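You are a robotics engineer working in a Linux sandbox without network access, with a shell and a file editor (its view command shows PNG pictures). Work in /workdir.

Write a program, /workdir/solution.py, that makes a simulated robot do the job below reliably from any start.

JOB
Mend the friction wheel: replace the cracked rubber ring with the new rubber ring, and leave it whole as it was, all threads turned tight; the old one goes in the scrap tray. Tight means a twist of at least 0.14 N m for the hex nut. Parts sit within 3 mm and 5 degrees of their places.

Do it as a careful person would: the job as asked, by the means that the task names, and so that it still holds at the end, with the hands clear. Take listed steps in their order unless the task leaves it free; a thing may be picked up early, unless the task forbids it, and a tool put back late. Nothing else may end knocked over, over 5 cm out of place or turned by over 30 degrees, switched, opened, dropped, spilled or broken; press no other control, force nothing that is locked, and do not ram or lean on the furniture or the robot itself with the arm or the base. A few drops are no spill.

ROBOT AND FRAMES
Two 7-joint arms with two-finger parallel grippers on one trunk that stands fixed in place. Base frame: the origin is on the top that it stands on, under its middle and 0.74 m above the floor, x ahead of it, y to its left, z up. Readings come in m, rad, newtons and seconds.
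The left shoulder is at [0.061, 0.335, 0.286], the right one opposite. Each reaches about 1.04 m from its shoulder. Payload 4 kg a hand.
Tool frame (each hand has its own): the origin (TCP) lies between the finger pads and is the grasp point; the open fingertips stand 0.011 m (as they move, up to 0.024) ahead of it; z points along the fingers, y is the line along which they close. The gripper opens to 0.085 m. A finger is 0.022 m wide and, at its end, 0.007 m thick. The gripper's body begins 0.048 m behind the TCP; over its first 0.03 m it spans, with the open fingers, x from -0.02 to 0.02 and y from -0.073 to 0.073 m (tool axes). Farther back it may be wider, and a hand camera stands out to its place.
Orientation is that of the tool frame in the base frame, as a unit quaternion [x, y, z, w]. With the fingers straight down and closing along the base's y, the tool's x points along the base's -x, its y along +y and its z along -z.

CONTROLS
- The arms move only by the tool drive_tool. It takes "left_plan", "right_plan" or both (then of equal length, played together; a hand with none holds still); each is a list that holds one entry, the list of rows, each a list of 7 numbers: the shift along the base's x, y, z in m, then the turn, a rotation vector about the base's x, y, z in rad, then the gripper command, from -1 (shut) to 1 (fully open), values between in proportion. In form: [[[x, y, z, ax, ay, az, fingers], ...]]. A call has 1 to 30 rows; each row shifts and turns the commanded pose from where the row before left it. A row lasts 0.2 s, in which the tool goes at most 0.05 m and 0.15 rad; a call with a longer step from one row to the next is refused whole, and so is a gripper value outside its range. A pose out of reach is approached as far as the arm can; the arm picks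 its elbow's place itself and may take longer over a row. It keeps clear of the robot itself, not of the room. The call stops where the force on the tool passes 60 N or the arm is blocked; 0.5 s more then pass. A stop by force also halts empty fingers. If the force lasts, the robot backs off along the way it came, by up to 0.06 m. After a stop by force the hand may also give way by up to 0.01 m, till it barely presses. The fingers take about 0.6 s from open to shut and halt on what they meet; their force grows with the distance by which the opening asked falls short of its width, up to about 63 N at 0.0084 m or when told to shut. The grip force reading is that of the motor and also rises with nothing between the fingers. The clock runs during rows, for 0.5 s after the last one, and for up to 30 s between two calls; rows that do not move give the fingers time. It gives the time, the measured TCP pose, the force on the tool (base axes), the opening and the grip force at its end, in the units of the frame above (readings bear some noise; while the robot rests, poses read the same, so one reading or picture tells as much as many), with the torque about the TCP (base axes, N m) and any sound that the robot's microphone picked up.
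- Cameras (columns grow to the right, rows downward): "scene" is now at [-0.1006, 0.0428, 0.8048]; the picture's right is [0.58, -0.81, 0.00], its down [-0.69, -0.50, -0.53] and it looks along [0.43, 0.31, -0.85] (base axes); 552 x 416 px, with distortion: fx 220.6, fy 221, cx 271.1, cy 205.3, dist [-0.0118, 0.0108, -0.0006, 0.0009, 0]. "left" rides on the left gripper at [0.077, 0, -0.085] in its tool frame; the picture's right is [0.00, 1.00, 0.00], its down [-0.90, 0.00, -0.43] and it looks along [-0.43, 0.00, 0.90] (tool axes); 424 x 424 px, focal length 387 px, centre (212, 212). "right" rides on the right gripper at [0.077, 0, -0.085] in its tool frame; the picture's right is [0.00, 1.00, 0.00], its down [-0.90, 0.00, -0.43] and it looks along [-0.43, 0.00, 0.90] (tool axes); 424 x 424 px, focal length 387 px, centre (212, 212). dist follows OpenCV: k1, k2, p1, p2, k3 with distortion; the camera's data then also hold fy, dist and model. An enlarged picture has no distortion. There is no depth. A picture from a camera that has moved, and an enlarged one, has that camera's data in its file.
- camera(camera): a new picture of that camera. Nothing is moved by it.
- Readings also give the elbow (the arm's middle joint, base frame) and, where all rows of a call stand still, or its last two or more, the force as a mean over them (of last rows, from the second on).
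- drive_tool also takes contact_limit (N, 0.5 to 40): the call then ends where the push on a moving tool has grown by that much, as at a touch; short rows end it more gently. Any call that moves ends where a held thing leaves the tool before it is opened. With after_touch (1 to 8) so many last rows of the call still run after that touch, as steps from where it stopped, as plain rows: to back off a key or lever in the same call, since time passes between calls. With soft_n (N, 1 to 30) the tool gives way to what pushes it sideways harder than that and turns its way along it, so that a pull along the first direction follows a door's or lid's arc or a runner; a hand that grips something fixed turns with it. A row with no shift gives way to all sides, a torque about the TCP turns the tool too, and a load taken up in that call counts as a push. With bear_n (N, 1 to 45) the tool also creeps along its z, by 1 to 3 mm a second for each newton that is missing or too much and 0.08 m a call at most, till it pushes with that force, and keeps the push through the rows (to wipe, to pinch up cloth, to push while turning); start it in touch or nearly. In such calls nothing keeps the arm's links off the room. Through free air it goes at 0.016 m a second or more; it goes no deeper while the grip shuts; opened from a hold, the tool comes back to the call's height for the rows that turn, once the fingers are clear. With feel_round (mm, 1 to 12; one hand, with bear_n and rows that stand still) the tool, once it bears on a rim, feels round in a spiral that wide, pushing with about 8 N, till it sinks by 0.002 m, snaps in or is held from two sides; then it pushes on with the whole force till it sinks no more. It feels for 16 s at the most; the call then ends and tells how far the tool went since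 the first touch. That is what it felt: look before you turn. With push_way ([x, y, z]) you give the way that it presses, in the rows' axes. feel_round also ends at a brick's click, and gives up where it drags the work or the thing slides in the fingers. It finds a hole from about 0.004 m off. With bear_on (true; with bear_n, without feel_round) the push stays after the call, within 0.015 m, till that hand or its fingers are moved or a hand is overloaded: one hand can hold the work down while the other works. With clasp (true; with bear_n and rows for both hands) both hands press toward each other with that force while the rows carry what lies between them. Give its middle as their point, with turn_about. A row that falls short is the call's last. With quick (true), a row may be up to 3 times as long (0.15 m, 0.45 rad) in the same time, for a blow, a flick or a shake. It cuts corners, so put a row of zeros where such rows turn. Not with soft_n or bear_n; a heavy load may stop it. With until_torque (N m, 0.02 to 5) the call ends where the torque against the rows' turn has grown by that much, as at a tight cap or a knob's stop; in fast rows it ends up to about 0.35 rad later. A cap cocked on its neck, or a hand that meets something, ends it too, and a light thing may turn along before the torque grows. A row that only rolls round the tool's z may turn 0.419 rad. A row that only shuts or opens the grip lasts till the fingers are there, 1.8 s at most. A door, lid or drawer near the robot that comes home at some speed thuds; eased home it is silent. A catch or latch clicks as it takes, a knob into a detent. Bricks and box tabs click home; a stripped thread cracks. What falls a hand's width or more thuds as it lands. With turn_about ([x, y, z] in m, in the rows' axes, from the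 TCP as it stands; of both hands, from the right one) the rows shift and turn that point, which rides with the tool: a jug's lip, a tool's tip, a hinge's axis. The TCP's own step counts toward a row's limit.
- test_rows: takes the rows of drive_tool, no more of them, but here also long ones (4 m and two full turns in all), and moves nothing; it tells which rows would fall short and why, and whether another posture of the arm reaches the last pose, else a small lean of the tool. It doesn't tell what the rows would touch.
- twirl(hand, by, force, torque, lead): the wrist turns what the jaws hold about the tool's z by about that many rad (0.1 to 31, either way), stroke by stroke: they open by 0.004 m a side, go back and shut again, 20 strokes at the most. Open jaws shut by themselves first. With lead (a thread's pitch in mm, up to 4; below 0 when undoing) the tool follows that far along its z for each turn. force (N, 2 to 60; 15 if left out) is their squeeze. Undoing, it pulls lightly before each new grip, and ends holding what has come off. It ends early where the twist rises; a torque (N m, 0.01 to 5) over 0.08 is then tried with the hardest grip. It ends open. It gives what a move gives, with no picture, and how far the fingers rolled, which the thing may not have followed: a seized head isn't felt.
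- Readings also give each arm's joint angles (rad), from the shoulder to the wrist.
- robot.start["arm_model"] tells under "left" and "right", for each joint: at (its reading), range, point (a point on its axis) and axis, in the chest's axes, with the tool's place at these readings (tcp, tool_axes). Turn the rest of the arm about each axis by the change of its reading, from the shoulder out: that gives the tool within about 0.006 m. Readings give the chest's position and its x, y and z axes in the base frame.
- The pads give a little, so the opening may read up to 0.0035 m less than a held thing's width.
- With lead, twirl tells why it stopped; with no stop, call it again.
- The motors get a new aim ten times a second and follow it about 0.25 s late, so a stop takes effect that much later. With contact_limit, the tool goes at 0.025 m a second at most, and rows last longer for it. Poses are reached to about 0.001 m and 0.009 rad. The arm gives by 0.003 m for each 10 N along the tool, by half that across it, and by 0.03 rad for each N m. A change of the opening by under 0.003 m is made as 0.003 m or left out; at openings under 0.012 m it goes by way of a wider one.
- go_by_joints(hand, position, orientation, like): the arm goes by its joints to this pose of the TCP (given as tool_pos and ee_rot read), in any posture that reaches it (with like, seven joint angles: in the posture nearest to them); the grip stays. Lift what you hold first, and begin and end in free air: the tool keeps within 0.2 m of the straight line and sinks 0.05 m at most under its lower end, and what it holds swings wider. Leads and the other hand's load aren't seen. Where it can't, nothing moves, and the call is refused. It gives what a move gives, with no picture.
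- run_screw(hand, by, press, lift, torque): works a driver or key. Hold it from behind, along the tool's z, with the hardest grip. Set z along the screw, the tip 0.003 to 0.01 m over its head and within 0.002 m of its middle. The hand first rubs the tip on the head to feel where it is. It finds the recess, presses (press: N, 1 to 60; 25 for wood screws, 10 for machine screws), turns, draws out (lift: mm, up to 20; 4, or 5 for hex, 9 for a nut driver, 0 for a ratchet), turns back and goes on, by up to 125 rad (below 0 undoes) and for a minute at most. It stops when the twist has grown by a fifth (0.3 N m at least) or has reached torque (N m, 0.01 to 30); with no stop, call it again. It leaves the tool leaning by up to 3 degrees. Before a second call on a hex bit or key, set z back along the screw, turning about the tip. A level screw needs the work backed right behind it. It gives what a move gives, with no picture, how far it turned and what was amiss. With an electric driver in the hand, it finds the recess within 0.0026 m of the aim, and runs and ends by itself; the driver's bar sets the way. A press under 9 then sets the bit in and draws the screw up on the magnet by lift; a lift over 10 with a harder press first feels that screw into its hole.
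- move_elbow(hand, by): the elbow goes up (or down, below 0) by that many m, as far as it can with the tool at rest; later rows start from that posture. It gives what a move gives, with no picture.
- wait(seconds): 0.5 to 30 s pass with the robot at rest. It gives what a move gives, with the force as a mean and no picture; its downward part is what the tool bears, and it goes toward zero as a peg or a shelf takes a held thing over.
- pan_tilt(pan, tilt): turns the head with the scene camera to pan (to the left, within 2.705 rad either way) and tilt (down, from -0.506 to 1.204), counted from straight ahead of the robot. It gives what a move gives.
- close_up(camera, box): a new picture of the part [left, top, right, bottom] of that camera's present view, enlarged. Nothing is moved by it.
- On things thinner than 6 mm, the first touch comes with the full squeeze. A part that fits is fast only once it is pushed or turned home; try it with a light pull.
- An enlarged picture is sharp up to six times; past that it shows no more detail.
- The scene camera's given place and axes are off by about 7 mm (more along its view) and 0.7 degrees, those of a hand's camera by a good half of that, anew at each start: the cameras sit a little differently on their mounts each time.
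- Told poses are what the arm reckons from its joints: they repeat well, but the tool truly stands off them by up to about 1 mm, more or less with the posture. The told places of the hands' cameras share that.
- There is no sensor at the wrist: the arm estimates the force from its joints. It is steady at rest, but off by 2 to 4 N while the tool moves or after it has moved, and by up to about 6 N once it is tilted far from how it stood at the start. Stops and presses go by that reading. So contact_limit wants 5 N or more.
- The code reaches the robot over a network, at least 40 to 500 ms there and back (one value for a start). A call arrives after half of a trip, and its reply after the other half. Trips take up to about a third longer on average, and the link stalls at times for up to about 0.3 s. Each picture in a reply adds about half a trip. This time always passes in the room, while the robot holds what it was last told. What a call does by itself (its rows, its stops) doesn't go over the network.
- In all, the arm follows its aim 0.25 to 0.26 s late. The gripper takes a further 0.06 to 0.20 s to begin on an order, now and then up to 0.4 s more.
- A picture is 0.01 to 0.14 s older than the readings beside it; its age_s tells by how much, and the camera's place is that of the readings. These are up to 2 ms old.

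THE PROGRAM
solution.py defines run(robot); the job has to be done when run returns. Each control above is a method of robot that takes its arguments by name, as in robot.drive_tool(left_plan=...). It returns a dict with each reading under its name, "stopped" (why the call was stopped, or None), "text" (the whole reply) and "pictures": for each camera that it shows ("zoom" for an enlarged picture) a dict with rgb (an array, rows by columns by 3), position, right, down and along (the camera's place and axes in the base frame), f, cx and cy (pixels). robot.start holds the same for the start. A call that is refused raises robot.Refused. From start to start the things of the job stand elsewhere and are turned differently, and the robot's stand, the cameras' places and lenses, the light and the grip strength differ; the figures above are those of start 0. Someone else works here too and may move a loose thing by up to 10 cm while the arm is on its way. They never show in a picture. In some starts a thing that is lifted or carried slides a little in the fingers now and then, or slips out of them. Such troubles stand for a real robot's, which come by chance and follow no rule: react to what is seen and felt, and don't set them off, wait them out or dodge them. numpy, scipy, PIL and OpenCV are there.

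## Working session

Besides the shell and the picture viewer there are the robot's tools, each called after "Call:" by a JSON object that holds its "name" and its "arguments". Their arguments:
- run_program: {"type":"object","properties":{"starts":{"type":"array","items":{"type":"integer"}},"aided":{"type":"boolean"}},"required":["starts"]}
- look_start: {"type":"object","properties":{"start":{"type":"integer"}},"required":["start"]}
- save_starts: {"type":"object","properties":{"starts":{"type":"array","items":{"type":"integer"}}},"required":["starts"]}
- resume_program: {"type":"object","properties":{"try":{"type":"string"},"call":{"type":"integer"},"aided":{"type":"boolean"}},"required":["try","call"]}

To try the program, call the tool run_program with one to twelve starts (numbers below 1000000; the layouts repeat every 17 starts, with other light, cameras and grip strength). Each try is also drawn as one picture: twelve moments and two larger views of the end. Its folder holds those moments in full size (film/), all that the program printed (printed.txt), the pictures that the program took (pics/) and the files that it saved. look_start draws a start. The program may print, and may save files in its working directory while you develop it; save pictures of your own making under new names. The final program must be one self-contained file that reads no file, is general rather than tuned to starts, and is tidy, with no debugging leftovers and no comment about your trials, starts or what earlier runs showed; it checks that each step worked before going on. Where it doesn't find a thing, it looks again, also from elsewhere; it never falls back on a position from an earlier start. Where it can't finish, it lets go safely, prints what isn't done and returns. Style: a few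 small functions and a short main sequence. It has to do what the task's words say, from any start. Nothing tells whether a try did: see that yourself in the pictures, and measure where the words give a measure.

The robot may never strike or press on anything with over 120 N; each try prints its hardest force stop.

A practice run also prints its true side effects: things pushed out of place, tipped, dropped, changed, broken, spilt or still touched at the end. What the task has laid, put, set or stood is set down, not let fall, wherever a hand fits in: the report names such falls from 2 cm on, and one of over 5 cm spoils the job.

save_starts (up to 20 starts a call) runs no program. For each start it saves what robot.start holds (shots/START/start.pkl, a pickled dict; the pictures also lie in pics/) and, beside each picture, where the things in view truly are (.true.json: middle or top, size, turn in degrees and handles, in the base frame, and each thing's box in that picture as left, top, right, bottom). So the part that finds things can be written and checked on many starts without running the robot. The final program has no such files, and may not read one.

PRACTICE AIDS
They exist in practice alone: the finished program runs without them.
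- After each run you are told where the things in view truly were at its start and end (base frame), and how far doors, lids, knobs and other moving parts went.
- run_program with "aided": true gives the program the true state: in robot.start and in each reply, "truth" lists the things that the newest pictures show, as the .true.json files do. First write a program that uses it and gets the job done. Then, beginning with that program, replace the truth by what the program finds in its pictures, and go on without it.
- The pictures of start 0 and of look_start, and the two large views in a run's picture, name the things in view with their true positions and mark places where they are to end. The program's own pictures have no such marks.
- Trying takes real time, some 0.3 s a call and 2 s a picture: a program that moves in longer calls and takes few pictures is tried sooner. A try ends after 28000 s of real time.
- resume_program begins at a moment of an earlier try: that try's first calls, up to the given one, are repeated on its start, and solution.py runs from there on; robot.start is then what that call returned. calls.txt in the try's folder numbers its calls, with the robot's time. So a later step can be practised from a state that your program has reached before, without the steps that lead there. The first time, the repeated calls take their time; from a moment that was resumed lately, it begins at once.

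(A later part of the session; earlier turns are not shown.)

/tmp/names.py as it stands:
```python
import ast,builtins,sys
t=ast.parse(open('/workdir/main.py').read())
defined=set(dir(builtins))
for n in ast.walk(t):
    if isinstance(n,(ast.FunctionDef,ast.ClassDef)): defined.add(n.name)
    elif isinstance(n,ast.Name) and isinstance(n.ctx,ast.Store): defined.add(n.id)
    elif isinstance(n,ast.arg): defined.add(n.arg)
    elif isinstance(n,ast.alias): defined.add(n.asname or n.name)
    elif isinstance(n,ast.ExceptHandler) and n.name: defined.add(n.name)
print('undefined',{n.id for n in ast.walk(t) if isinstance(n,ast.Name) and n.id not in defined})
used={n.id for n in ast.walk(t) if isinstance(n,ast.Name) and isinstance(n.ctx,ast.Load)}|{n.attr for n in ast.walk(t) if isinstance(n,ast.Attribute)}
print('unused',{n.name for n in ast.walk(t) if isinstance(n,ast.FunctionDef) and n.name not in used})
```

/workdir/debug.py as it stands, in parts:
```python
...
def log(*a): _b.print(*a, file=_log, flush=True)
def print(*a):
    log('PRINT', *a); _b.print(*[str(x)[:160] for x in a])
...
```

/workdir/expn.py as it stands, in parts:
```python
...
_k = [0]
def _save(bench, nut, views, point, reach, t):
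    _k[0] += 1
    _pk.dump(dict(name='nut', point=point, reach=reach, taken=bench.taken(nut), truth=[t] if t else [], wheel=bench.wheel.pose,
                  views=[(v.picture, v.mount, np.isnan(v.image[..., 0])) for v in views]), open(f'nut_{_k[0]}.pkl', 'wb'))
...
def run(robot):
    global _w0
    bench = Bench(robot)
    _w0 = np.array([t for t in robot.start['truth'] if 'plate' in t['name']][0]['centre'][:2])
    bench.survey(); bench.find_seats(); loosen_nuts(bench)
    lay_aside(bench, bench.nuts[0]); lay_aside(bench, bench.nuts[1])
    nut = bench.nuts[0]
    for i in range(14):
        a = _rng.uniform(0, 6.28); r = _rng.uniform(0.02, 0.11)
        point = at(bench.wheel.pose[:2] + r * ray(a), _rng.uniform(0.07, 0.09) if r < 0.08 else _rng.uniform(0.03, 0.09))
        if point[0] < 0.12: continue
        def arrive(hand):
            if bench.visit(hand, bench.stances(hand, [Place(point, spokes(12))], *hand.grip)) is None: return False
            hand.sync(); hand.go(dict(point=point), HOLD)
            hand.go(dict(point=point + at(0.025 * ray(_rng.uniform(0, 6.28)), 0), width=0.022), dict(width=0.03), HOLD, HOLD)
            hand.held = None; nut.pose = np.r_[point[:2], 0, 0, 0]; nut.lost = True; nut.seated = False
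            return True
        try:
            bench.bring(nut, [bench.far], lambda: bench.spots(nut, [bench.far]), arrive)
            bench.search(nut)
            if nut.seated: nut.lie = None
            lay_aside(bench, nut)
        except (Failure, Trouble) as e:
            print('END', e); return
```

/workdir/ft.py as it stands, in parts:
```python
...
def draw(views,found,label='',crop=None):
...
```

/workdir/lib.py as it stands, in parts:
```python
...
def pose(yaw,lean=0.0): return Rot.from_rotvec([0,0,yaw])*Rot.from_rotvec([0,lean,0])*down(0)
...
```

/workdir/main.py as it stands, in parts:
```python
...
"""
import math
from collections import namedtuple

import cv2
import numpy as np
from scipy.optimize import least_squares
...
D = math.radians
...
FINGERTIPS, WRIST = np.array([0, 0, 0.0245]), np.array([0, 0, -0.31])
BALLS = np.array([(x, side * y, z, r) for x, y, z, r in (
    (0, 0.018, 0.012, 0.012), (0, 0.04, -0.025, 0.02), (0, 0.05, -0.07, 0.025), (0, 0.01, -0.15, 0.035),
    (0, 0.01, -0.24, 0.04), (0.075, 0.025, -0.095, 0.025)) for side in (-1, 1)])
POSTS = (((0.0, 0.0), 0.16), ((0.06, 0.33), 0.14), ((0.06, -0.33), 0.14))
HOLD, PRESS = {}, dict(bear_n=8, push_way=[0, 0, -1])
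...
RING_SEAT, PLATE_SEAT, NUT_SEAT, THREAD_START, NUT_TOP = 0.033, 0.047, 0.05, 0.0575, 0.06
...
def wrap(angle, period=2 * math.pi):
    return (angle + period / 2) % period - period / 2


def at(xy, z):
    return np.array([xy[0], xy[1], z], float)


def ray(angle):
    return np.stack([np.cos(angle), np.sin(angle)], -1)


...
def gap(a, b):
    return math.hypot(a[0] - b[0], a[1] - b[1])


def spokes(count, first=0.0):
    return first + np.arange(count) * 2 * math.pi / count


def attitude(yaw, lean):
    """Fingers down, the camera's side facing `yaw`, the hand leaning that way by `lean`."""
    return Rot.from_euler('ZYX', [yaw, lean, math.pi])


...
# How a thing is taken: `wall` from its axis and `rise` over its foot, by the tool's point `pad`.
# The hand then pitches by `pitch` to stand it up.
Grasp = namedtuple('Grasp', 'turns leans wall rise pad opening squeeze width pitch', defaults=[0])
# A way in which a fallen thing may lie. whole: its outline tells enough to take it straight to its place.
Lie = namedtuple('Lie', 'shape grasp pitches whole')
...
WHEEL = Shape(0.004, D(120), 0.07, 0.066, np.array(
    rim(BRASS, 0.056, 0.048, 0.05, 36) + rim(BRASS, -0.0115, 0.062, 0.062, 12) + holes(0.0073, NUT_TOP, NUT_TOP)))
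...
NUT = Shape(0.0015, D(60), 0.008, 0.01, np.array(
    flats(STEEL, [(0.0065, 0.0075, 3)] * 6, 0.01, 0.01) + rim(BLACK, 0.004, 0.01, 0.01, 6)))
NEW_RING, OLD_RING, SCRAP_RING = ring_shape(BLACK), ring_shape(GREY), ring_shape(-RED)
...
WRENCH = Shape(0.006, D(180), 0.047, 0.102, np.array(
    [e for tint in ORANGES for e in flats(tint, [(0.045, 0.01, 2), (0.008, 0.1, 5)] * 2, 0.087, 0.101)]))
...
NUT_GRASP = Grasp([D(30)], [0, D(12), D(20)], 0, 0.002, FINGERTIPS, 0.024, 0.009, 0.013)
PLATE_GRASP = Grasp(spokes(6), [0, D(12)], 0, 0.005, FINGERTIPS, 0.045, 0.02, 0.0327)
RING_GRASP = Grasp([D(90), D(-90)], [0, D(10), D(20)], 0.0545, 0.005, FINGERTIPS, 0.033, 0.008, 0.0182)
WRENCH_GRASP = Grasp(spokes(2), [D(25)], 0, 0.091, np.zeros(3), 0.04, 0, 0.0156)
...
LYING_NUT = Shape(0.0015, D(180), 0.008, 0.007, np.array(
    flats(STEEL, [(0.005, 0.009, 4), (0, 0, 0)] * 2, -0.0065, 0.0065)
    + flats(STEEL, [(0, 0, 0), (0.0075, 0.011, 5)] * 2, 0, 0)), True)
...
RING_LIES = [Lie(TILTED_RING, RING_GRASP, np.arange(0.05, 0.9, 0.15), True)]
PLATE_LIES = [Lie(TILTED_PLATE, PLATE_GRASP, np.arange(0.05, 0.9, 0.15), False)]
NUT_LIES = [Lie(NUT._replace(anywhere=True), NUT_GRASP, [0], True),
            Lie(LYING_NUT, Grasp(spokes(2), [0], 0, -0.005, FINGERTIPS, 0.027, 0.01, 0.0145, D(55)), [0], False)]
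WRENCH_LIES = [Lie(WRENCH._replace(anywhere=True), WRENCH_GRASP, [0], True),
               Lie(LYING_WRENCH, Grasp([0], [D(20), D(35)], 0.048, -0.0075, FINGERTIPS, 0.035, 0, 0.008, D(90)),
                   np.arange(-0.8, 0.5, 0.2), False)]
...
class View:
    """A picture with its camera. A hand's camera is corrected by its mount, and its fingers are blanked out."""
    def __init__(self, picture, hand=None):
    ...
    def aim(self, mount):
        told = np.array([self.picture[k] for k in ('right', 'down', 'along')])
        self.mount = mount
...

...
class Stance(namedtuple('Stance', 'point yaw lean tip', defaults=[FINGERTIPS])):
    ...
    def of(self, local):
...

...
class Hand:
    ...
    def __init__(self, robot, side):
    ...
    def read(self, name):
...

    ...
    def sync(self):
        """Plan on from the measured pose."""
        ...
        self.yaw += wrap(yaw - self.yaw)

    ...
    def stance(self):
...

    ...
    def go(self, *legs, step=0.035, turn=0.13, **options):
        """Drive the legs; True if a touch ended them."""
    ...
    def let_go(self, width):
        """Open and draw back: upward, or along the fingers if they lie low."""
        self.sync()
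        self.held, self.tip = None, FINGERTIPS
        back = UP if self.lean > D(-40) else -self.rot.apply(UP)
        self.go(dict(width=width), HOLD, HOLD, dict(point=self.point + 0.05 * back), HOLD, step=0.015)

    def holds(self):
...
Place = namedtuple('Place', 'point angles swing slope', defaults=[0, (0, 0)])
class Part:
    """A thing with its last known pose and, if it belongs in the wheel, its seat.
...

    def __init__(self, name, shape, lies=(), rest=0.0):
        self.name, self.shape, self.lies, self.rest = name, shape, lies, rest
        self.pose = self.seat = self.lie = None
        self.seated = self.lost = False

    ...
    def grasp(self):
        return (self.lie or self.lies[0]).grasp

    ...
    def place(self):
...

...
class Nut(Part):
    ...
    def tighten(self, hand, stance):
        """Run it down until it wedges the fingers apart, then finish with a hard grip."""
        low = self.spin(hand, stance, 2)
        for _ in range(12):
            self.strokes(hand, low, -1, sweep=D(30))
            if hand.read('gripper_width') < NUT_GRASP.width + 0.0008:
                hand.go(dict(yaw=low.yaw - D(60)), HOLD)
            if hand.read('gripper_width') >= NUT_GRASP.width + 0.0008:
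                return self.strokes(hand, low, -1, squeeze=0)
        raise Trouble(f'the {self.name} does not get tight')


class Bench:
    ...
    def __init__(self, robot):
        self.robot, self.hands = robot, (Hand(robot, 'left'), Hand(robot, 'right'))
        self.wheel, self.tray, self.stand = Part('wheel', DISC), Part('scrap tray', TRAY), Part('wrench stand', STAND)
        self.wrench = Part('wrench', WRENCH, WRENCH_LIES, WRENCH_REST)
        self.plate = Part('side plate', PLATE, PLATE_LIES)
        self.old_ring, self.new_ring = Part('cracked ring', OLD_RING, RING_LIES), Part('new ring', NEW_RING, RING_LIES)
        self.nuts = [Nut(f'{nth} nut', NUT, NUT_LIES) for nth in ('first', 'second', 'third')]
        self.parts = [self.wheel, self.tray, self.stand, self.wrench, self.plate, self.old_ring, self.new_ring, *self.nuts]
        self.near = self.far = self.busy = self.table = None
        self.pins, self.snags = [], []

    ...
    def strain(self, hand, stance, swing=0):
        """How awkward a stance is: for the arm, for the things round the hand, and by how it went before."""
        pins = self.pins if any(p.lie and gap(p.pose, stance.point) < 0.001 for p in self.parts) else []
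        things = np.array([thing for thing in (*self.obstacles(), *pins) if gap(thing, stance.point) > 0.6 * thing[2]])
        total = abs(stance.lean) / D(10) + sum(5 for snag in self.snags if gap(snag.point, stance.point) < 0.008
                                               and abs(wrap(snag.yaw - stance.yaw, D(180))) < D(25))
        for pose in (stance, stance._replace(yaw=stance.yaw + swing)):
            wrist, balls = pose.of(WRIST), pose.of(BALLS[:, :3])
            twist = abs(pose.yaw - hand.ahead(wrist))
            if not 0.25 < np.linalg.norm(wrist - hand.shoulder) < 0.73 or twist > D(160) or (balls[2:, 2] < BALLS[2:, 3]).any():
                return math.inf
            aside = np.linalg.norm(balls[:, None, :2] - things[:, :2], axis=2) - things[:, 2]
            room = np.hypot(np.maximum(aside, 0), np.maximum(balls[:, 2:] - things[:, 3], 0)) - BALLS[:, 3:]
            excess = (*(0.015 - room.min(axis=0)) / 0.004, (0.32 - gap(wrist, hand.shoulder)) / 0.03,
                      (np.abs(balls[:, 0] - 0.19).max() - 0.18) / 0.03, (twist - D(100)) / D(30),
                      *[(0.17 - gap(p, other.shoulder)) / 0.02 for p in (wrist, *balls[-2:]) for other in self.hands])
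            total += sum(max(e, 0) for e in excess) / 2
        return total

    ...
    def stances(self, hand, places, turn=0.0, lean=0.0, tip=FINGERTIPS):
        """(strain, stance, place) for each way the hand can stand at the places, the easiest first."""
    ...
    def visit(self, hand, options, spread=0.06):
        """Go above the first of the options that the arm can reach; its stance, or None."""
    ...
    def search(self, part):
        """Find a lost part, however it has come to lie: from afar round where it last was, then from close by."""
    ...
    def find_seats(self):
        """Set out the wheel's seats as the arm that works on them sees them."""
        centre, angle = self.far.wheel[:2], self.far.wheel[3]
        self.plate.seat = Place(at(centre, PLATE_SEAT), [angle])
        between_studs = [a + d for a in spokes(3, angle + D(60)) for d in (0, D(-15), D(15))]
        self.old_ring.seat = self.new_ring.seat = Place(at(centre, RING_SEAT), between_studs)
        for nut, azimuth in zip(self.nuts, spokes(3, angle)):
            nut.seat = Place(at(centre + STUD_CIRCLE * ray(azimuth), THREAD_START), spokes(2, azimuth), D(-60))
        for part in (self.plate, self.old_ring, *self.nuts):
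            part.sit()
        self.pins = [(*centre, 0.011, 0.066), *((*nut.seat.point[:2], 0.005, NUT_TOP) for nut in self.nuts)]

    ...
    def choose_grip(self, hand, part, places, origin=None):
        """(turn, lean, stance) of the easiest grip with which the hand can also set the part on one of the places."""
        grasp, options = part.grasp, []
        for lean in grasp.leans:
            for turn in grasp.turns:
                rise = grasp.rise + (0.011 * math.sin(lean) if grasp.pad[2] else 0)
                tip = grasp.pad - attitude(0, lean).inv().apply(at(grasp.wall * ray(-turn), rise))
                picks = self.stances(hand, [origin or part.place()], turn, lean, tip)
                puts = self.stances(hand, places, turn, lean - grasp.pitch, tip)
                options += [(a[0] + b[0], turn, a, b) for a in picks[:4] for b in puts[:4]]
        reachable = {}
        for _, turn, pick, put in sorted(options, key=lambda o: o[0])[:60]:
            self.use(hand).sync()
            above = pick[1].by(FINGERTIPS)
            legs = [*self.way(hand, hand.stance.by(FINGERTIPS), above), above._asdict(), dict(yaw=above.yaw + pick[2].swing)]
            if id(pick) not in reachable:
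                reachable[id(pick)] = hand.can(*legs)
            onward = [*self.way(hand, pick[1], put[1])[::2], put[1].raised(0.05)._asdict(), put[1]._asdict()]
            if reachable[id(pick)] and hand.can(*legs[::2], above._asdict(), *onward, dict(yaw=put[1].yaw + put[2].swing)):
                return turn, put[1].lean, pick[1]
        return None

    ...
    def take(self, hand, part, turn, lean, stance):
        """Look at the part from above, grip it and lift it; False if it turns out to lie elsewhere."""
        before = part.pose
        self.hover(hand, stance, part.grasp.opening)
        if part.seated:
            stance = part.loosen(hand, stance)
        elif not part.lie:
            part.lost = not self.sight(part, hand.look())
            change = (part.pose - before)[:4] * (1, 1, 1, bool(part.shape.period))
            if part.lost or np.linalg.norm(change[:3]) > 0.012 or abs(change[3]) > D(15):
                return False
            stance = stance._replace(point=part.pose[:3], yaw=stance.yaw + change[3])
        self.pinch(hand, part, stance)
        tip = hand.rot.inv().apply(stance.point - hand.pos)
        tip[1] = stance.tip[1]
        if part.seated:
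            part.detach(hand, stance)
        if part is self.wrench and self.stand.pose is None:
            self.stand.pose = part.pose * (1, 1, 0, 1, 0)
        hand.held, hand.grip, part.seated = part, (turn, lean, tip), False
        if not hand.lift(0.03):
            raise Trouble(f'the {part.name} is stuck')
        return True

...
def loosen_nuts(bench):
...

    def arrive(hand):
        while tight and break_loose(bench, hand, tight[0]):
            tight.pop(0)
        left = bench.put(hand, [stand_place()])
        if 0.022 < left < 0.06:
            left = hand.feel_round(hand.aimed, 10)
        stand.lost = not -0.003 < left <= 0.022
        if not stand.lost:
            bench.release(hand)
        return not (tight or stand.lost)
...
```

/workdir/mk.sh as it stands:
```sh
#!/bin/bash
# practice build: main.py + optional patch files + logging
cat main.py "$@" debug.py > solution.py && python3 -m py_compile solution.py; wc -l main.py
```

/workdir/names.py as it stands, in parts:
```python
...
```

View /tmp/m.png

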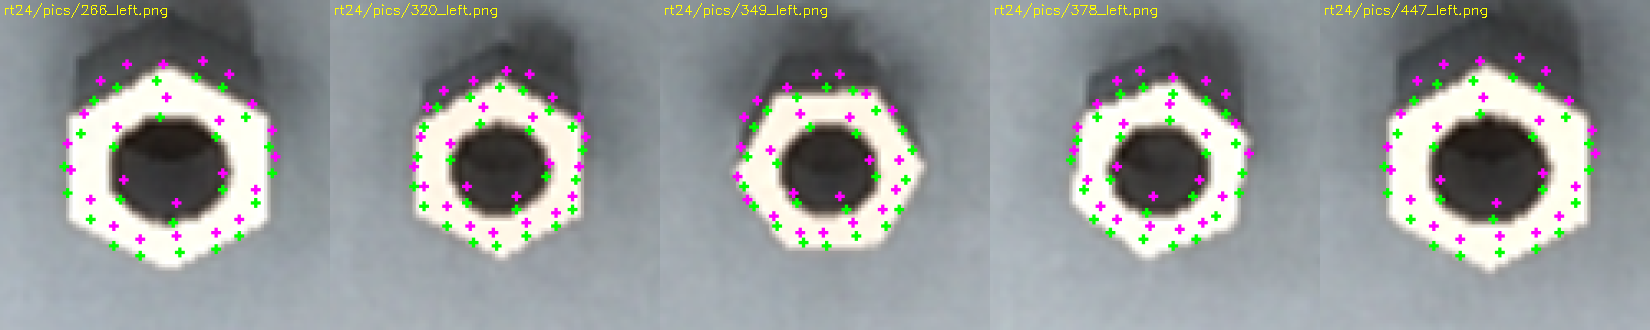

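```bash
cd /workdir && python3 - <<'EOF'
s=open('main.py').read()
def rep(a,b,n=1):
    global s
    assert s.count(a)==n,(a,s.count(a)); s=s.replace(a,b)
rep("import math\nfrom collections import namedtuple\n","import math\nfrom collections import namedtuple\nfrom contextlib import suppress\nfrom itertools import product\n")
rep("""    (0, 0.018, 0.012, 0.012), (0, 0.04, -0.025, 0.02), (0, 0.05, -0.07, 0.025), (0, 0.01, -0.15, 0.035),
    (0, 0.01, -0.24, 0.04), (0.075, 0.025, -0.095, 0.025)) for side in (-1, 1)])""",
"""    (-0.007, 0.017, 0.018, 0.005), (0.007, 0.017, 0.018, 0.005), (0, 0.04, -0.025, 0.02), (0, 0.05, -0.07, 0.025),
    (0, 0.01, -0.15, 0.035), (0, 0.01, -0.24, 0.04), (0.075, 0.025, -0.095, 0.025)) for side in (-1, 1)])""")
rep("(balls[2:, 2] < BALLS[2:, 3]).any()","(balls[4:, 2] < BALLS[4:, 3]).any()")
rep("""# The hand then pitches by `pitch` to stand it up.
Grasp = namedtuple('Grasp', 'turns leans wall rise pad opening squeeze width pitch', defaults=[0])""",
"""# In a tight spot one of the `shifts` along the pads helps. The hand then pitches by `pitch` to stand it up.
Grasp = namedtuple('Grasp', 'turns leans wall rise pad opening squeeze width shifts pitch', defaults=[[0], 0])""")
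rep("""NUT_LIES = [Lie(NUT._replace(anywhere=True), NUT_GRASP, [0], True),
            Lie(LYING_NUT, Grasp(spokes(2), [0], 0, -0.005, FINGERTIPS, 0.027, 0.01, 0.0145, D(55)), [0], False)]""",
"""LOOSE_NUT_GRASP = NUT_GRASP._replace(shifts=[0, -0.008, 0.008])
NUT_LIES = [Lie(NUT._replace(anywhere=True), LOOSE_NUT_GRASP, [0], False),
            Lie(LYING_NUT, LOOSE_NUT_GRASP._replace(turns=spokes(4), rise=-0.005, width=0.0153, pitch=D(55)), [0], False)]""")
rep("0.035, 0, 0.008, D(90))","0.035, 0, 0.008, [0], D(90))")
rep("""        self.go(dict(width=width), HOLD, HOLD, dict(point=self.point + 0.05 * back), HOLD, step=0.015)
""","""        with suppress(Trouble):
            self.go(dict(width=width), HOLD, HOLD, dict(point=self.point + 0.05 * back), HOLD, step=0.015)
""")
rep("""    def __init__(self, name, shape, lies=(), rest=0.0):
        self.name, self.shape, self.lies, self.rest = name, shape, lies, rest""",
"""    def __init__(self, name, shape, grasp=None, lies=(), rest=0.0):
        self.name, self.shape, self.usual_grasp, self.lies, self.rest = name, shape, grasp, lies, rest""")
rep("return (self.lie or self.lies[0]).grasp","return self.lie.grasp if self.lie else self.usual_grasp")
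rep("Part('wrench', WRENCH, WRENCH_LIES","Part('wrench', WRENCH, WRENCH_GRASP, WRENCH_LIES")
rep("PLATE, PLATE_LIES)","PLATE, PLATE_GRASP, PLATE_LIES)")
rep("""        self.old_ring, self.new_ring = Part('cracked ring', OLD_RING, RING_LIES), Part('new ring', NEW_RING, RING_LIES)
""","""        self.old_ring = Part('cracked ring', OLD_RING, RING_GRASP, RING_LIES)
        self.new_ring = Part('new ring', NEW_RING, RING_GRASP, RING_LIES)
""")
rep("NUT, NUT_LIES) for","NUT, NUT_GRASP, NUT_LIES) for")
rep("""        total = abs(stance.lean) / D(10) + sum(5 for snag in self.snags if gap(snag.point, stance.point) < 0.008
                                               and abs(wrap(snag.yaw - stance.yaw, D(180))) < D(25))
""","""        total = abs(stance.lean) / D(10) + sum(5 for snag in self.snags if gap(snag.of(FINGERTIPS), stance.of(FINGERTIPS)) < 0.006
                                               and abs(wrap(snag.yaw - stance.yaw, D(180))) < D(25))
""")
rep("[(*centre, 0.011, 0.066), *((*nut.seat.point[:2], 0.005, NUT_TOP)","[(*centre, 0.016, WHEEL.height), *((*nut.seat.point[:2], 0.007, NUT_TOP)")
rep("""        for lean in grasp.leans:
            for turn in grasp.turns:
                rise = grasp.rise + (0.011 * math.sin(lean) if grasp.pad[2] else 0)
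                tip = grasp.pad - attitude(0, lean).inv().apply(at(grasp.wall * ray(-turn), rise))
                picks = self.stances(hand, [origin or part.place()], turn, lean, tip)
                puts = self.stances(hand, places, turn, lean - grasp.pitch, tip)
                options += [(a[0] + b[0], turn, a, b) for a in picks[:4] for b in puts[:4]]
        reachable = {}
        for _, turn, pick, put in sorted(options, key=lambda o: o[0])[:60]:""",
"""        for lean, turn, shift in product(grasp.leans, grasp.turns, grasp.shifts):
            rise = grasp.rise + (0.011 * math.sin(lean) if grasp.pad[2] else 0)
            tip = grasp.pad - attitude(0, lean).inv().apply(at(grasp.wall * ray(-turn) + (shift, 0), rise))
            picks = self.stances(hand, [origin or part.place()], turn, lean, tip)
            puts = self.stances(hand, places, turn, lean - grasp.pitch, tip)
            options += [(a[0] + b[0] + abs(shift) / 0.02, turn, lean, a, b) for a in picks[:4] for b in puts[:4]]
        reachable = {}
        for _, turn, lean, pick, put in sorted(options, key=lambda o: o[0])[:60]:""")
rep("return turn, put[1].lean, pick[1]","return turn, lean, pick[1]")
rep("""        if part is self.wrench and self.stand.pose is None:
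            self.stand.pose = part.pose * (1, 1, 0, 1, 0)
        hand.held, hand.grip, part.seated = part, (turn, lean, tip), False""",
"""        if part.lie:
            part.lie = min(part.lies, key=lambda lie: abs(lie.grasp.width - hand.read('gripper_width')))
        if part is self.wrench and self.stand.pose is None:
            self.stand.pose = part.pose * (1, 1, 0, 1, 0)
        hand.held, hand.grip, part.seated = part, (turn, lean - part.grasp.pitch, tip), False""")
rep("abs(change[3]) > D(15)","abs(change[3]) > D(25)")
open('main.py','w').write(s)
s=open('expn.py').read()
rep("""        a = _rng.uniform(0, 6.28); r = _rng.uniform(0.02, 0.11)
        point = at(bench.wheel.pose[:2] + r * ray(a), _rng.uniform(0.07, 0.09) if r < 0.08 else _rng.uniform(0.03, 0.09))
        if point[0] < 0.12: continue
        def arrive(hand):
            if bench.visit(hand, bench.stances(hand, [Place(point, spokes(12))], *hand.grip)) is None: return False
""","""        def arrive(hand):
            for _ in range(30):
                r = _rng.uniform(0.02, 0.12)
                point = at(bench.wheel.pose[:2] + r * ray(_rng.uniform(0, 6.28)), _rng.uniform(0.08, 0.09) if r < 0.09 else _rng.uniform(0.05, 0.09))
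                if point[0] > 0.14 and bench.visit(hand, bench.stances(hand, [Place(point, spokes(12))], *hand.grip)[:2]): break
""")
rep("""            hand.sync(); hand.go(dict(point=point), HOLD)
            hand.go(dict(point=point + at(0.025 * ray(_rng.uniform(0, 6.28)), 0), width=0.022), dict(width=0.03), HOLD, HOLD)
""","""            hand.sync(); hand.go(dict(point=point), HOLD)
            with suppress(Trouble): hand.go(dict(point=point + at(0.02 * ray(_rng.uniform(0, 6.28)), 0), width=0.022), dict(width=0.03), HOLD, HOLD)
""")
rep("range(14)","range(12)")
rep("    _k[0] += 1\n","    _k[0] += 1\n")
open('expn.py','w').write(s)
EOF
./mk.sh expn.py; python3 names.py
```

```text
1109 main.py
undefined set()
unused {'run', '__init__'}
```

Call:
{"name": "run_program", "arguments": {"starts": [23,24,17,27,29,35,38,47], "aided": true}}

```text
start 23: the program ran to its end; ended at 918 s after 471 calls; force stops 0; side effects: none; picture: runs/035_start23/film.png
truly, at the start (base frame, m): new rubber ring middle [0.315, 0.055, 0.007], turned 58.0 degrees; side plate middle [0.15, 0.13, 0.056], turned 90.0 degrees; cracked rubber ring middle [0.15, 0.13, 0.04], turned 90.0 degrees; scrap top [0.234, 0.346, 0.004], turned 86.0 degrees; scrap tray middle [0.234, 0.346, 0.015], turned 86.0 degrees
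truly, at the end (base frame, m): new rubber ring middle [0.315, 0.055, 0.007], turned 58.0 degrees; side plate middle [0.15, 0.129, 0.056], turned 90.0 degrees; hex nut middle [0.166, 0.144, 0.057], turned -45.0 degrees; hex nut middle [0.221, 0.02, 0.005], turned 120.0 degrees; cracked rubber ring middle [0.15, 0.13, 0.04], turned 90.0 degrees; scrap top [0.234, 0.346, 0.004], turned 86.0 degrees; socket wrench middle [0.002, 0.199, 0.057], turned 88.0 degrees; wrench stand middle [0.002, 0.2, 0.019], turned 88.0 degrees; scrap tray middle [0.234, 0.346, 0.015], turned 86.0 degrees; leaflet middle [-0.199, 0.149, 0.133], turned 91.0 degrees
Trying again: the grip on the first nut failed
Trying again: the grip on the first nut failed
Trying again: the grip on the first nut failed
Trying again: the grip on the first nut failed
Trying again: the grip on the first nut failed
Trying again: the grip on the first nut failed
Trying again: the grip on the first nut failed
Trying again: the grip on the first nut failed
Trying again: the grip on the first nut failed
Trying again: the grip on the first nut failed
END the work on the first nut keeps going wrong

start 24: the program ran to its end; ended at 1110 s after 574 calls; force stops 0; side effects: none; picture: runs/035_start24/film.png
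truly, at the start (base frame, m): new rubber ring middle [0.277, -0.495, 0.007], turned -22.0 degrees; side plate middle [0.2, -0.27, 0.056], turned 90.0 degrees; cracked rubber ring middle [0.2, -0.27, 0.04], turned 90.0 degrees; scrap top [0.194, 0.059, 0.004], turned 72.0 degrees
truly, at the end (base frame, m): new rubber ring middle [0.277, -0.495, 0.007], turned -22.0 degrees; side plate middle [0.2, -0.27, 0.056], turned 90.0 degrees; hex nut middle [0.035, -0.494, 0.005], turned 167.0 degrees; hex nut middle [0.301, -0.2, 0.005], turned 90.0 degrees; cracked rubber ring middle [0.2, -0.27, 0.04], turned 90.0 degrees; scrap top [0.194, 0.059, 0.004], turned 72.0 degrees; socket wrench middle [0.11, -0.126, 0.057], turned 80.0 degrees; wrench stand middle [0.11, -0.126, 0.019], turned 80.0 degrees; leaflet middle [-0.144, -0.339, 0.133], turned 90.0 degrees; scrap tray middle [0.194, 0.059, 0.015], turned 72.0 degrees
Trying again: the grip on the first nut failed
Trying again: the grip on the first nut failed
END the left arm stopped: out of reach

start 17: the program ran to its end; ended at 1505 s after 777 calls; force stops 0; side effects: none; picture: runs/035_start17/film.png
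truly, at the start (base frame, m): new rubber ring middle [0.259, 0.083, 0.007], turned 17.0 degrees; side plate middle [0.2, 0.28, 0.056], turned 90.0 degrees; cracked rubber ring middle [0.2, 0.28, 0.04], turned 90.0 degrees; scrap tray middle [0.24, 0.617, 0.015], turned 74.0 degrees
truly, at the end (base frame, m): 
Trying again: the grip on the first nut failed
Trying again: the grip on the first nut failed
Trying again: the right arm stopped: stopped in row 7 (right hand): the held thing left the tool; the commanded pose is now the measured one
Trying again: the grip on the first nut failed
Trying again: the grip on the first nut failed
Trying again: the left arm stopped: out of reach
Trying again: the right arm stopped: stopped in row 4 (right hand): the held thing left the tool; the commanded pose is now the measured one
Trying again: the grip on the first nut failed
Trying again: the grip on the first nut failed
Trying again: the grip on the first nut failed
END gone

start 27: the program ran to its end; ended at 1066 s after 484 calls; force stops 0; side effects: none; picture: runs/035_start27/film.png
truly, at the start (base frame, m): new rubber ring middle [0.208, 0.237, 0.007], turned 96.0 degrees; side plate middle [0.15, 0.07, 0.056], turned -90.0 degrees; cracked rubber ring middle [0.15, 0.07, 0.04], turned -90.0 degrees; scrap top [0.07, -0.179, 0.004], turned -88.0 degrees; auger grease tin middle [0.579, 0.53, 0.463], turned -89.0 degrees; leaflet middle [0.449, 0.081, 0.133], turned -88.0 degrees; gearbox oil bottle middle [0.579, 0.4, 0.528], turned -107.0 degrees; socket wrench middle [0.255, -0.139, 0.057], turned -63.0 degrees; wrench stand middle [0.255, -0.139, 0.019], turned -63.0 degrees
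truly, at the end (base frame, m): new rubber ring middle [0.208, 0.237, 0.007], turned 96.0 degrees; side plate middle [0.149, 0.07, 0.056], turned -91.0 degrees; hex nut middle [0.23, 0.09, 0.007], turned 169.0 degrees; hex nut middle [0.28, 0.079, 0.005], turned 179.0 degrees; hex nut middle [0.132, 0.04, 0.055], turned -24.0 degrees; cracked rubber ring middle [0.149, 0.069, 0.04], turned -91.0 degrees; scrap top [0.07, -0.179, 0.004], turned -88.0 degrees; leaflet middle [0.449, 0.081, 0.133], turned -88.0 degrees; socket wrench middle [0.256, -0.139, 0.057], turned -63.0 degrees; wrench stand middle [0.255, -0.139, 0.019], turned -63.0 degrees; scrap tray middle [0.07, -0.179, 0.015], turned -88.0 degrees; auger grease tin middle [0.579, 0.53, 0.463], turned -89.0 degrees; gearbox oil bottle middle [0.579, 0.4, 0.528], turned -107.0 degrees
Trying again: the grip on the first nut failed
Trying again: the grip on the first nut failed
Trying again: the grip on the first nut failed
Trying again: the grip on the first nut failed
Trying again: the grip on the first nut failed
Trying again: the grip on the first nut failed
Trying again: the grip on the first nut failed
Trying again: the grip on the first nut failed
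Trying again: the grip on the first nut failed
Trying again: the grip on the first nut failed
END the work on the first nut keeps going wrong

start 29: the program ran to its end; ended at 1322 s after 852 calls; force stops 0; side effects: none; picture: runs/035_start29/film.png
truly, at the start (base frame, m): new rubber ring middle [0.309, -0.401, 0.007], turned 178.0 degrees; side plate middle [0.2, -0.22, 0.056], turned 90.0 degrees; hex nut middle [0.165, -0.22, 0.055], turned 90.0 degrees; hex nut middle [0.217, -0.19, 0.055], turned 90.0 degrees; cracked rubber ring middle [0.2, -0.22, 0.04], turned 90.0 degrees; scrap top [0.288, 0.053, 0.004], turned 115.0 degrees; scrap tray middle [0.288, 0.053, 0.015], turned 115.0 degrees
truly, at the end (base frame, m): 
Trying again: the grip on the first nut failed
Trying again: the grip on the first nut failed
Trying again: the grip on the first nut failed
Trying again: the grip on the first nut failed
Trying again: the grip on the first nut failed
Trying again: the left arm stopped: stopped in row 8 (left hand): the held thing left the tool; the commanded pose is now the measured one
Trying again: the grip on the first nut failed
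Trying again: the left arm stopped: stopped in row 9 (left hand): the held thing left the tool; the commanded pose is now the measured one
Trying again: the grip on the first nut failed
Trying again: the grip on the first nut failed
END gone

start 35: the program ran to its end; ended at 1439 s after 786 calls; force stops 0; side effects: none; picture: runs/035_start35/film.png
truly, at the start (base frame, m): new rubber ring middle [0.243, -0.515, 0.007], turned 154.0 degrees; side plate middle [0.2, -0.27, 0.056], turned 90.0 degrees; cracked rubber ring middle [0.2, -0.27, 0.04], turned 90.0 degrees; scrap top [0.255, -0.07, 0.004], turned 65.0 degrees; scrap tray middle [0.255, -0.07, 0.015], turned 65.0 degrees
truly, at the end (base frame, m): new rubber ring middle [0.243, -0.515, 0.007], turned 154.0 degrees; side plate middle [0.2, -0.27, 0.056], turned 90.0 degrees; cracked rubber ring middle [0.2, -0.27, 0.04], turned 90.0 degrees; scrap top [0.255, -0.07, 0.004], turned 65.0 degrees; scrap tray middle [0.255, -0.07, 0.015], turned 65.0 degrees; socket wrench middle [0.064, -0.096, 0.058], turned 90.0 degrees; wrench stand middle [0.064, -0.099, 0.019], turned 91.0 degrees; leaflet middle [-0.1, -0.422, 0.133], turned 92.0 degrees
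Trying again: the grip on the first nut failed
Trying again: the left arm stopped: out of reach
Trying again: the left arm stopped: out of reach
Trying again: the left arm stopped: out of reach
Trying again: the grip on the first nut failed
Trying again: the grip on the first nut failed
Trying again: the grip on the first nut failed
Trying again: the grip on the first nut failed
Trying again: the grip on the first nut failed
Trying again: the grip on the first nut failed
Trying again: the grip on the first nut failed
END the work on the first nut keeps going wrong

start 38: the program ran to its end; ended at 717 s after 331 calls; force stops 0; side effects: none; picture: runs/035_start38/film.png
truly, at the start (base frame, m): new rubber ring middle [0.19, -0.375, 0.007], turned -178.0 degrees; side plate middle [0.2, -0.22, 0.056], turned 90.0 degrees; cracked rubber ring middle [0.2, -0.22, 0.04], turned 90.0 degrees; scrap top [0.302, -0.017, 0.004], turned 93.0 degrees; scrap tray middle [0.302, -0.017, 0.015], turned 93.0 degrees
truly, at the end (base frame, m): new rubber ring middle [0.19, -0.375, 0.007], turned -178.0 degrees; side plate middle [0.2, -0.22, 0.056], turned 90.0 degrees; hex nut middle [0.07, -0.259, 0.007], turned 75.0 degrees; cracked rubber ring middle [0.2, -0.22, 0.04], turned 90.0 degrees; scrap top [0.302, -0.017, 0.004], turned 93.0 degrees; scrap tray middle [0.302, -0.017, 0.015], turned 93.0 degrees
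END no look

start 47: the program ran to its end; ended at 1344 s after 670 calls; force stops 0; side effects: none; picture: runs/035_start47/film.png
truly, at the start (base frame, m): new rubber ring middle [0.198, 0.299, 0.007], turned -74.0 degrees; side plate middle [0.15, 0.07, 0.056], turned -90.0 degrees; cracked rubber ring middle [0.15, 0.07, 0.04], turned -90.0 degrees; scrap top [0.038, -0.167, 0.004], turned -87.0 degrees; socket wrench middle [0.248, -0.062, 0.057], turned -94.0 degrees; auger grease tin middle [0.579, 0.53, 0.463], turned -89.0 degrees; gearbox oil bottle middle [0.579, 0.4, 0.528], turned -107.0 degrees; leaflet middle [0.454, 0.241, 0.133], turned -99.0 degrees; wrench stand middle [0.248, -0.062, 0.019], turned -94.0 degrees
truly, at the end (base frame, m): new rubber ring middle [0.198, 0.299, 0.007], turned -74.0 degrees; side plate middle [0.149, 0.07, 0.056], turned -91.0 degrees; hex nut middle [0.282, 0.096, 0.005], turned -66.0 degrees; hex nut middle [0.26, 0.139, 0.005], turned -150.0 degrees; hex nut middle [0.132, 0.04, 0.055], turned -24.0 degrees; cracked rubber ring middle [0.149, 0.07, 0.04], turned -91.0 degrees; scrap top [0.038, -0.167, 0.004], turned -87.0 degrees; socket wrench middle [0.249, -0.062, 0.057], turned -94.0 degrees; wrench stand middle [0.248, -0.062, 0.019], turned -94.0 degrees; leaflet middle [0.468, 0.241, 0.133], turned -96.0 degrees; auger grease tin middle [0.579, 0.53, 0.463], turned -89.0 degrees; scrap tray middle [0.038, -0.167, 0.015], turned -87.0 degrees; gearbox oil bottle middle [0.579, 0.4, 0.528], turned -107.0 degrees
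Trying again: the grip on the first nut failed
Trying again: the grip on the first nut failed
Trying again: the grip on the first nut failed
Trying again: the grip on the first nut failed
Trying again: the grip on the first nut failed
Trying again: the grip on the first nut failed
Trying again: the right arm stopped: stopped in row 9 (right hand): the held thing left the tool; the commanded pose is now the measured one
Trying again: the grip on the first nut failed
Trying again: the grip on the first nut failed
Trying again: the grip on the first nut failed
Trying again: the grip on the first nut failed
Trying again: the grip on the first nut failed
Trying again: the right arm stopped: stopped in row 8 (right hand): the held thing left the tool; the commanded pose is now the measured one
Trying again: the grip on the first nut failed
Trying again: the grip on the first nut failed
END the work on the first nut keeps going wrong
```

```bash
cd /workdir; cat > cases.py <<'EOF'
import sys,re,glob
for d in sorted(glob.glob('runs/'+sys.argv[1]+'*')):
    print('==',d); out=''
    L=open(d+'/log.txt').read().split('\n'); on=False
    for i,l in enumerate(L):
        if l.startswith('CASE'): out+=f'\n{i+1}: '+l[5:]; on=True
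        elif on and l.startswith('PRINT'):
            w=[re.search(r'tip \[(.*?)\] y(\S+) l\S+ w(\S+)',x) for x in L[i-1:i]]
            out+=' X('+(f"z{w[0][1].split()[2]} y{w[0][2]} w{w[0][3]}" if w[0] else '')+(' '+l[-22:] if 'grip' not in l else '')+')'; on=False
        elif on and l.startswith('<< take') and 'True' in l: out+=' took w'+re.search(r' w(\S+)',L[i-1])[1]
        elif on and l.startswith('<< put'): out+=' put'+l.split('->')[1]
        elif on and l.startswith('<< set_aside'): out+=' '+L[i-1][:8]+L[i-1].split('->')[-1][:6]; on=False
    print(out[1:])
EOF
python3 cases.py 035 | cut -c1-130
```

```text
== runs/035_start17
305: 2 [0.318, 0.232, 0.007] 141.0 90 angle 40 X(z0.006 y130 w0.0101)
327: 4 [0.319, 0.232, 0.007] 131.0 90 angle 40 X(z0.0066 y130 w0.0101)
350: 6 [0.319, 0.233, 0.007] 129.0 90 angle 40 took w0.0133 put 0.0059 << sight False
383: 8 [0.161, 0.143, 0.007] -90.0 90 angle 0 took w0.0148 X(z0.0902 y148 w0.0090 s now the measured one)
410: 10 [0.288, 0.17, 0.005] 112.0 0 angle -10 took w0.0129 put -0.0002 << sight True 
501: 14 [0.255, 0.511, 0.007] -52.0 90 angle 40 X(z0.0368 y40 w0.0242)
537: 16 [0.255, 0.511, 0.007] -52.0 90 angle 40 X(z0.0345 y40 w0.0242)
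572: 18 [0.255, 0.511, 0.007] -52.0 90 angle 40 took w0.0148 put 0.0141 << relea None
615: 20 [0.336, 0.193, 0.005] -61.0 180 angle 0 took w0.0129 X(z0.0906 y150 w0.0086 s now the measured one)
642: 22 [0.387, 0.14, 0.005] -58.0 180 angle 0 took w0.0133 put -0.0018 << sight True 
720: 24 [0.267, 0.352, 0.005] -143.0 180 angle -20 took w0.0129 put -0.0014 << sight True 
812: 28 [0.345, 0.473, 0.005] 85.0 0 angle 20 took w0.0129 put -0.0013 << sight True 
885: 30 [0.183, 0.162, 0.007] 76.0 90 angle -10 X(z0.0064 y80 w0.0101)
907: 32 [0.185, 0.163, 0.007] 80.0 90 angle -10 X(z0.0065 y80 w0.0101)
928: 34 [0.186, 0.163, 0.007] 80.0 90 angle -10 X(z0.0062 y80 w0.0101)
949: 36 [0.187, 0.162, 0.007] 80.0 90 angle -10 took w0.0148 put 0.0087 << relea None
== runs/035_start23
339: 2 [0.166, 0.144, 0.057] -45.0 90 angle 50 X(z0.064 y50 w0.0085)
364: 4 [0.166, 0.144, 0.057] -45.0 90 angle 40 X(z0.0657 y40 w0.0237)
387: 6 [0.166, 0.144, 0.057] -45.0 90 angle 40 X(z0.0707 y-50 w0.0237)
410: 8 [0.166, 0.144, 0.057] -45.0 90 angle 40 X(z0.0663 y40 w0.0237)
434: 10 [0.166, 0.144, 0.057] -45.0 90 angle 40 X(z0.0692 y-50 w0.0237)
457: 12 [0.166, 0.144, 0.057] -45.0 90 angle 40 X(z0.0694 y-49 w0.0237)
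481: 14 [0.166, 0.144, 0.057] -45.0 90 angle 40 X(z0.066 y40 w0.0092)
505: 16 [0.166, 0.144, 0.057] -45.0 90 angle 40 X(z0.0675 y40 w0.0085)
529: 18 [0.166, 0.144, 0.057] -45.0 90 angle 40 X(z0.0709 y-50 w0.0237)
553: 20 [0.166, 0.144, 0.057] -45.0 90 angle 50 X(z0.0666 y50 w0.0237)
== runs/035_start24
346: 2 [0.161, -0.247, 0.055] -2.0 180 angle 0 took w0.0133 put -0.0021 << sight True 
423: 4 [0.181, -0.303, 0.055] 47.0 180 angle -10 took w0.0127 put -0.0018 << sight True 
497: 6 [0.298, -0.111, 0.007] -106.0 90 angle -20 X(z0.0069 y-110 w0.0099)
519: 8 [0.297, -0.111, 0.007] -110.0 90 angle -20 X(z0.0069 y-110 w0.0099)
540: 10 [0.296, -0.111, 0.007] -109.0 90 angle -30 took w0.0148 put 0.0092 << relea None
571: 12 [0.26, -0.172, 0.005] -147.0 0 angle -30 took w0.0127 put -0.0016 << sight True 
653: 14 [0.161, -0.25, 0.055] -38.0 0 angle 10 took w0.0127 put -0.0003 << sight True 
== runs/035_start27
288: 2 [0.222, 0.01, 0.007] -49.0 90 angle 50 took w0.0147 put 0.0137 << relea None
320: 4 [0.301, 0.172, 0.005] 89.0 180 angle -30 took w0.0132 put -0.0014 << sight True 
386: 6 [0.227, 0.091, 0.007] 5.0 90 angle 20 X(z0.0062 y20 w0.0105)
408: 8 [0.228, 0.09, 0.007] 168.0 90 angle 20 X(z0.0065 y20 w0.0099)
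429: 10 [0.229, 0.09, 0.007] 168.0 90 angle 30 X(z0.0473 y30 w0.0240)
452: 12 [0.229, 0.09, 0.007] 168.0 90 angle 20 X(z0.0064 y20 w0.0099)
473: 14 [0.229, 0.09, 0.007] 168.0 90 angle 30 X(z0.0066 y30 w0.0099)
494: 16 [0.229, 0.091, 0.007] 178.0 90 angle -70 X(z0.0073 y20 w0.0099)
515: 18 [0.23, 0.091, 0.007] 168.0 90 angle 20 X(z0.0063 y20 w0.0099)
536: 20 [0.23, 0.09, 0.007] 169.0 90 angle 20 X(z0.0475 y110 w0.0237)
559: 22 [0.23, 0.09, 0.007] 169.0 90 angle -70 X(z0.0385 y-70 w0.0237)
582: 24 [0.23, 0.09, 0.007] 169.0 90 angle -70 X(z0.0469 y110 w0.0237)
== runs/035_start29
322: 2 [0.275, -0.274, 0.005] 87.0 0 angle -30 took w0.0133 put -0.0012 << sight True 
389: 4 [0.242, -0.293, 0.005] 87.0 0 angle -30 took w0.0133 put -0.0013 << sight True 
458: 6 [0.239, -0.19, 0.055] 86.0 0 angle -30 took w0.0133 put -0.0018 << sight True 
541: 8 [0.176, -0.234, 0.055] -129.0 180 angle -10 X(z0.0647 y-40 w0.0236)
581: 10 [0.176, -0.234, 0.055] -129.0 180 angle -10 X(z0.0607 y20 w0.0236)
620: 12 [0.176, -0.234, 0.055] -129.0 180 angle -10 X(z0.0645 y-40 w0.0236)
659: 14 [0.176, -0.234, 0.055] -129.0 180 angle -10 X(z0.0607 y20 w0.0236)
698: 16 [0.176, -0.234, 0.055] -129.0 180 angle -10 X(z0.0644 y-40 w0.0236)
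737: 18 [0.176, -0.234, 0.055] -129.0 180 angle -10 took w0.0128 X(z0.0655 y-90 w0.0083 s now the measured one)
765: 20 [0.241, -0.078, 0.005] -61.0 0 angle 0 took w0.0133 put -0.0016 << sight True 
831: 22 [0.233, -0.32, 0.007] 81.0 90 angle -20 took w0.0148 put 0.0090 << relea None
863: 24 [0.301, -0.137, 0.005] -125.0 0 angle 10 X(z-0.0006 y-140 w0.0083)
884: 26 [0.358, -0.141, 0.005] -128.0 0 angle -10 took w0.0133 X(z0.0901 y-120 w0.0071 s now the measured one)
911: 28 [0.225, -0.129, 0.007] -47.0 90 angle -50 took w0.0136 put 0.0069 << sight True 
972: 30 [0.239, -0.118, 0.007] -30.0 90 angle -20 X(z0.0088 y70 w0.0095)
993: 32 [0.237, -0.12, 0.007] -32.0 90 angle -30 took w0.0148 put 0.0074 << relea None
== runs/035_start35
317: 2 [0.078, -0.143, 0.007] 14.0 90 angle 10 X(z0.1092 y10 w0.0242)
380: 6 [0.078, -0.143, 0.007] 14.0 90 angle -70 X(z0.1082 y20 w0.0242)
403: 8 [0.078, -0.143, 0.007] 14.0 90 angle -80 X(z0.1121 y10 w0.0242)
426: 10 [0.078, -0.143, 0.007] 14.0 90 angle -70 took w0.0133 put 0.0069 << sight False
462: 12 [0.32, -0.283, 0.007] -89.0 90 angle 0 took w0.0152 put 0.0090 << relea None
493: 14 [0.323, -0.274, 0.005] -4.0 180 angle 0 took w0.0129 put -0.0010 << sight True 
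562: 16 [0.195, -0.296, 0.055] 115.0 180 angle 10 X(z0.0648 y-20 w0.0242)
586: 18 [0.195, -0.296, 0.055] 115.0 180 angle 0 X(z0.0652 y-30 w0.0242)
609: 20 [0.195, -0.296, 0.055] 115.0 180 angle 0 X(z0.0649 y-30 w0.0242)
632: 22 [0.195, -0.296, 0.055] 115.0 180 angle 0 X(z0.064 y30 w0.0242)
660: 24 [0.195, -0.296, 0.055] 115.0 180 angle 0 took w0.0133 put -0.0017 << sight True 
731: 26 [0.336, -0.343, 0.007] 160.0 90 angle -20 took w0.0152 put 0.0090 << relea None
766: 28 [0.324, -0.273, 0.005] -118.0 180 angle 0 took w0.0129 put -0.0013 << sight True 
832: 30 [0.191, -0.235, 0.055] -2.0 180 angle -20 took w0.0148 put 0.0145 << relea None
864: 32 [0.343, 0.051, 0.007] -4.0 90 angle -20 took w0.0133 put 0.0071 << sight True 
933: 36 [0.324, 0.06, 0.007] -30.0 90 angle -20 took w0.0133 put 0.0063 << sight True 
== runs/035_start38
303: 2 [0.284, -0.298, 0.005] 90.0 0 angle -30 took w0.0132 put -0.0012 << sight True 
== runs/035_start47
323: 2 [0.221, 0.02, 0.005] 5.0 0 angle 10 X(z0.0084 y101 w0.0090)
348: 4 [0.221, 0.02, 0.005] 5.0 0 angle 10 X(z0.0091 y100 w0.0097)
372: 6 [0.221, 0.02, 0.005] 5.0 0 angle 10 X(z0.0357 y100 w0.0238)
395: 8 [0.221, 0.02, 0.005] 5.0 0 angle 0 X(z0.0086 y150 w0.0097)
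419: 10 [0.221, 0.02, 0.005] 5.0 0 angle 10 X(z0.0091 y100 w0.0086)
443: 12 [0.222, 0.019, 0.005] 20.0 0 angle 20 X(z0.0087 y110 w0.0086)
467: 14 [0.222, 0.019, 0.005] 20.0 0 angle 20 took w0.0117 put -0.0018 << sight True 
519: 16 [0.201, 0.18, 0.005] -30.0 0 angle -30 took w0.0129 put -0.0018 << sight True 
585: 18 [0.227, 0.085, 0.007] -83.0 90 angle -80 X(z0.0065 y10 w0.0090)
607: 20 [0.297, 0.017, 0.007] -93.0 90 angle 0 X(z0.0064 y90 w0.0101)
628: 22 [0.299, 0.018, 0.007] -90.0 90 angle -90 X(z0.0068 y90 w0.0101)
649: 24 [0.3, 0.017, 0.007] -91.0 90 angle -90 X(z0.0066 y90 w0.0101)
670: 26 [0.301, 0.019, 0.007] -90.0 90 angle -70 X(z0.0512 y20 w0.0242)
693: 28 [0.301, 0.019, 0.007] -90.0 90 angle -90 took w0.0137 X(z0.1345 y30 w0.0086 s now the measured one)
720: 30 [0.327, 0.041, 0.007] 133.0 90 angle 50 X(z0.0063 y140 w0.0101)
743: 32 [0.327, 0.042, 0.007] 107.0 90 angle 50 X(z0.0064 y140 w0.0101)
764: 34 [0.328, 0.043, 0.007] 108.0 90 angle 50 took w0.0133 put 0.0069 << sight False
797: 36 [0.202, 0.179, 0.007] 146.0 90 angle -30 took w0.0152 put 0.0082 << relea None
```

```bash
cd /workdir && cat > nd.py <<'EOF'
import glob,pickle,numpy as np,main as M
np.set_printoptions(precision=4,suppress=True,linewidth=200)
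def index():
    out=[];seen=set()
    for f in sorted(glob.glob('runs/03[4-9]*/nut_*.pkl'),key=lambda f:(f.split('nut_')[0],int(f.split('nut_')[1][:-4]))):
        d=pickle.load(open(f,'rb')); t=d['truth'][0] if d['truth'] else None
        far=d['reach']>0.1
        key=(f.split('/')[1],far,tuple(np.round(np.array(t['centre'][:2])/0.01)) if t and (not far or M.gap(t['centre'],d['point'])<0.11) else tuple(np.round(d['point'][:2]/0.03)))
        if key in seen: continue
        seen.add(key); out.append((f,far,t))
    return out
def load(f):
    d=pickle.load(open(f,'rb')); vs=[]
    for p,m,mask in d['views']:
        v=M.View(p); v.aim(m); v.image[mask]=np.nan; vs.append(v)
    d['views']=vs; return d
if __name__=='__main__':
    import ft
    from PIL import Image
    I=index(); print(len(I),sum(i[1] for i in I))
    ims=[]
    for f,far,t in I:
        if not far and 45<t['tilt']<135:
            d=load(f); ims.append(np.array(Image.fromarray(ft.draw(d['views'],[],f[7:16]+f[-7:-4]+' %d'%t['yaw'],(np.array(t['centre']),70))).resize((330,165))))
    while len(ims)%5: ims.append(ims[0]*0)
    Image.fromarray(np.vstack([np.hstack(ims[i:i+5]) for i in range(0,len(ims),5)])).save('/tmp/m.png')
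EOF
python3 nd.py
```

```text
126 72
```

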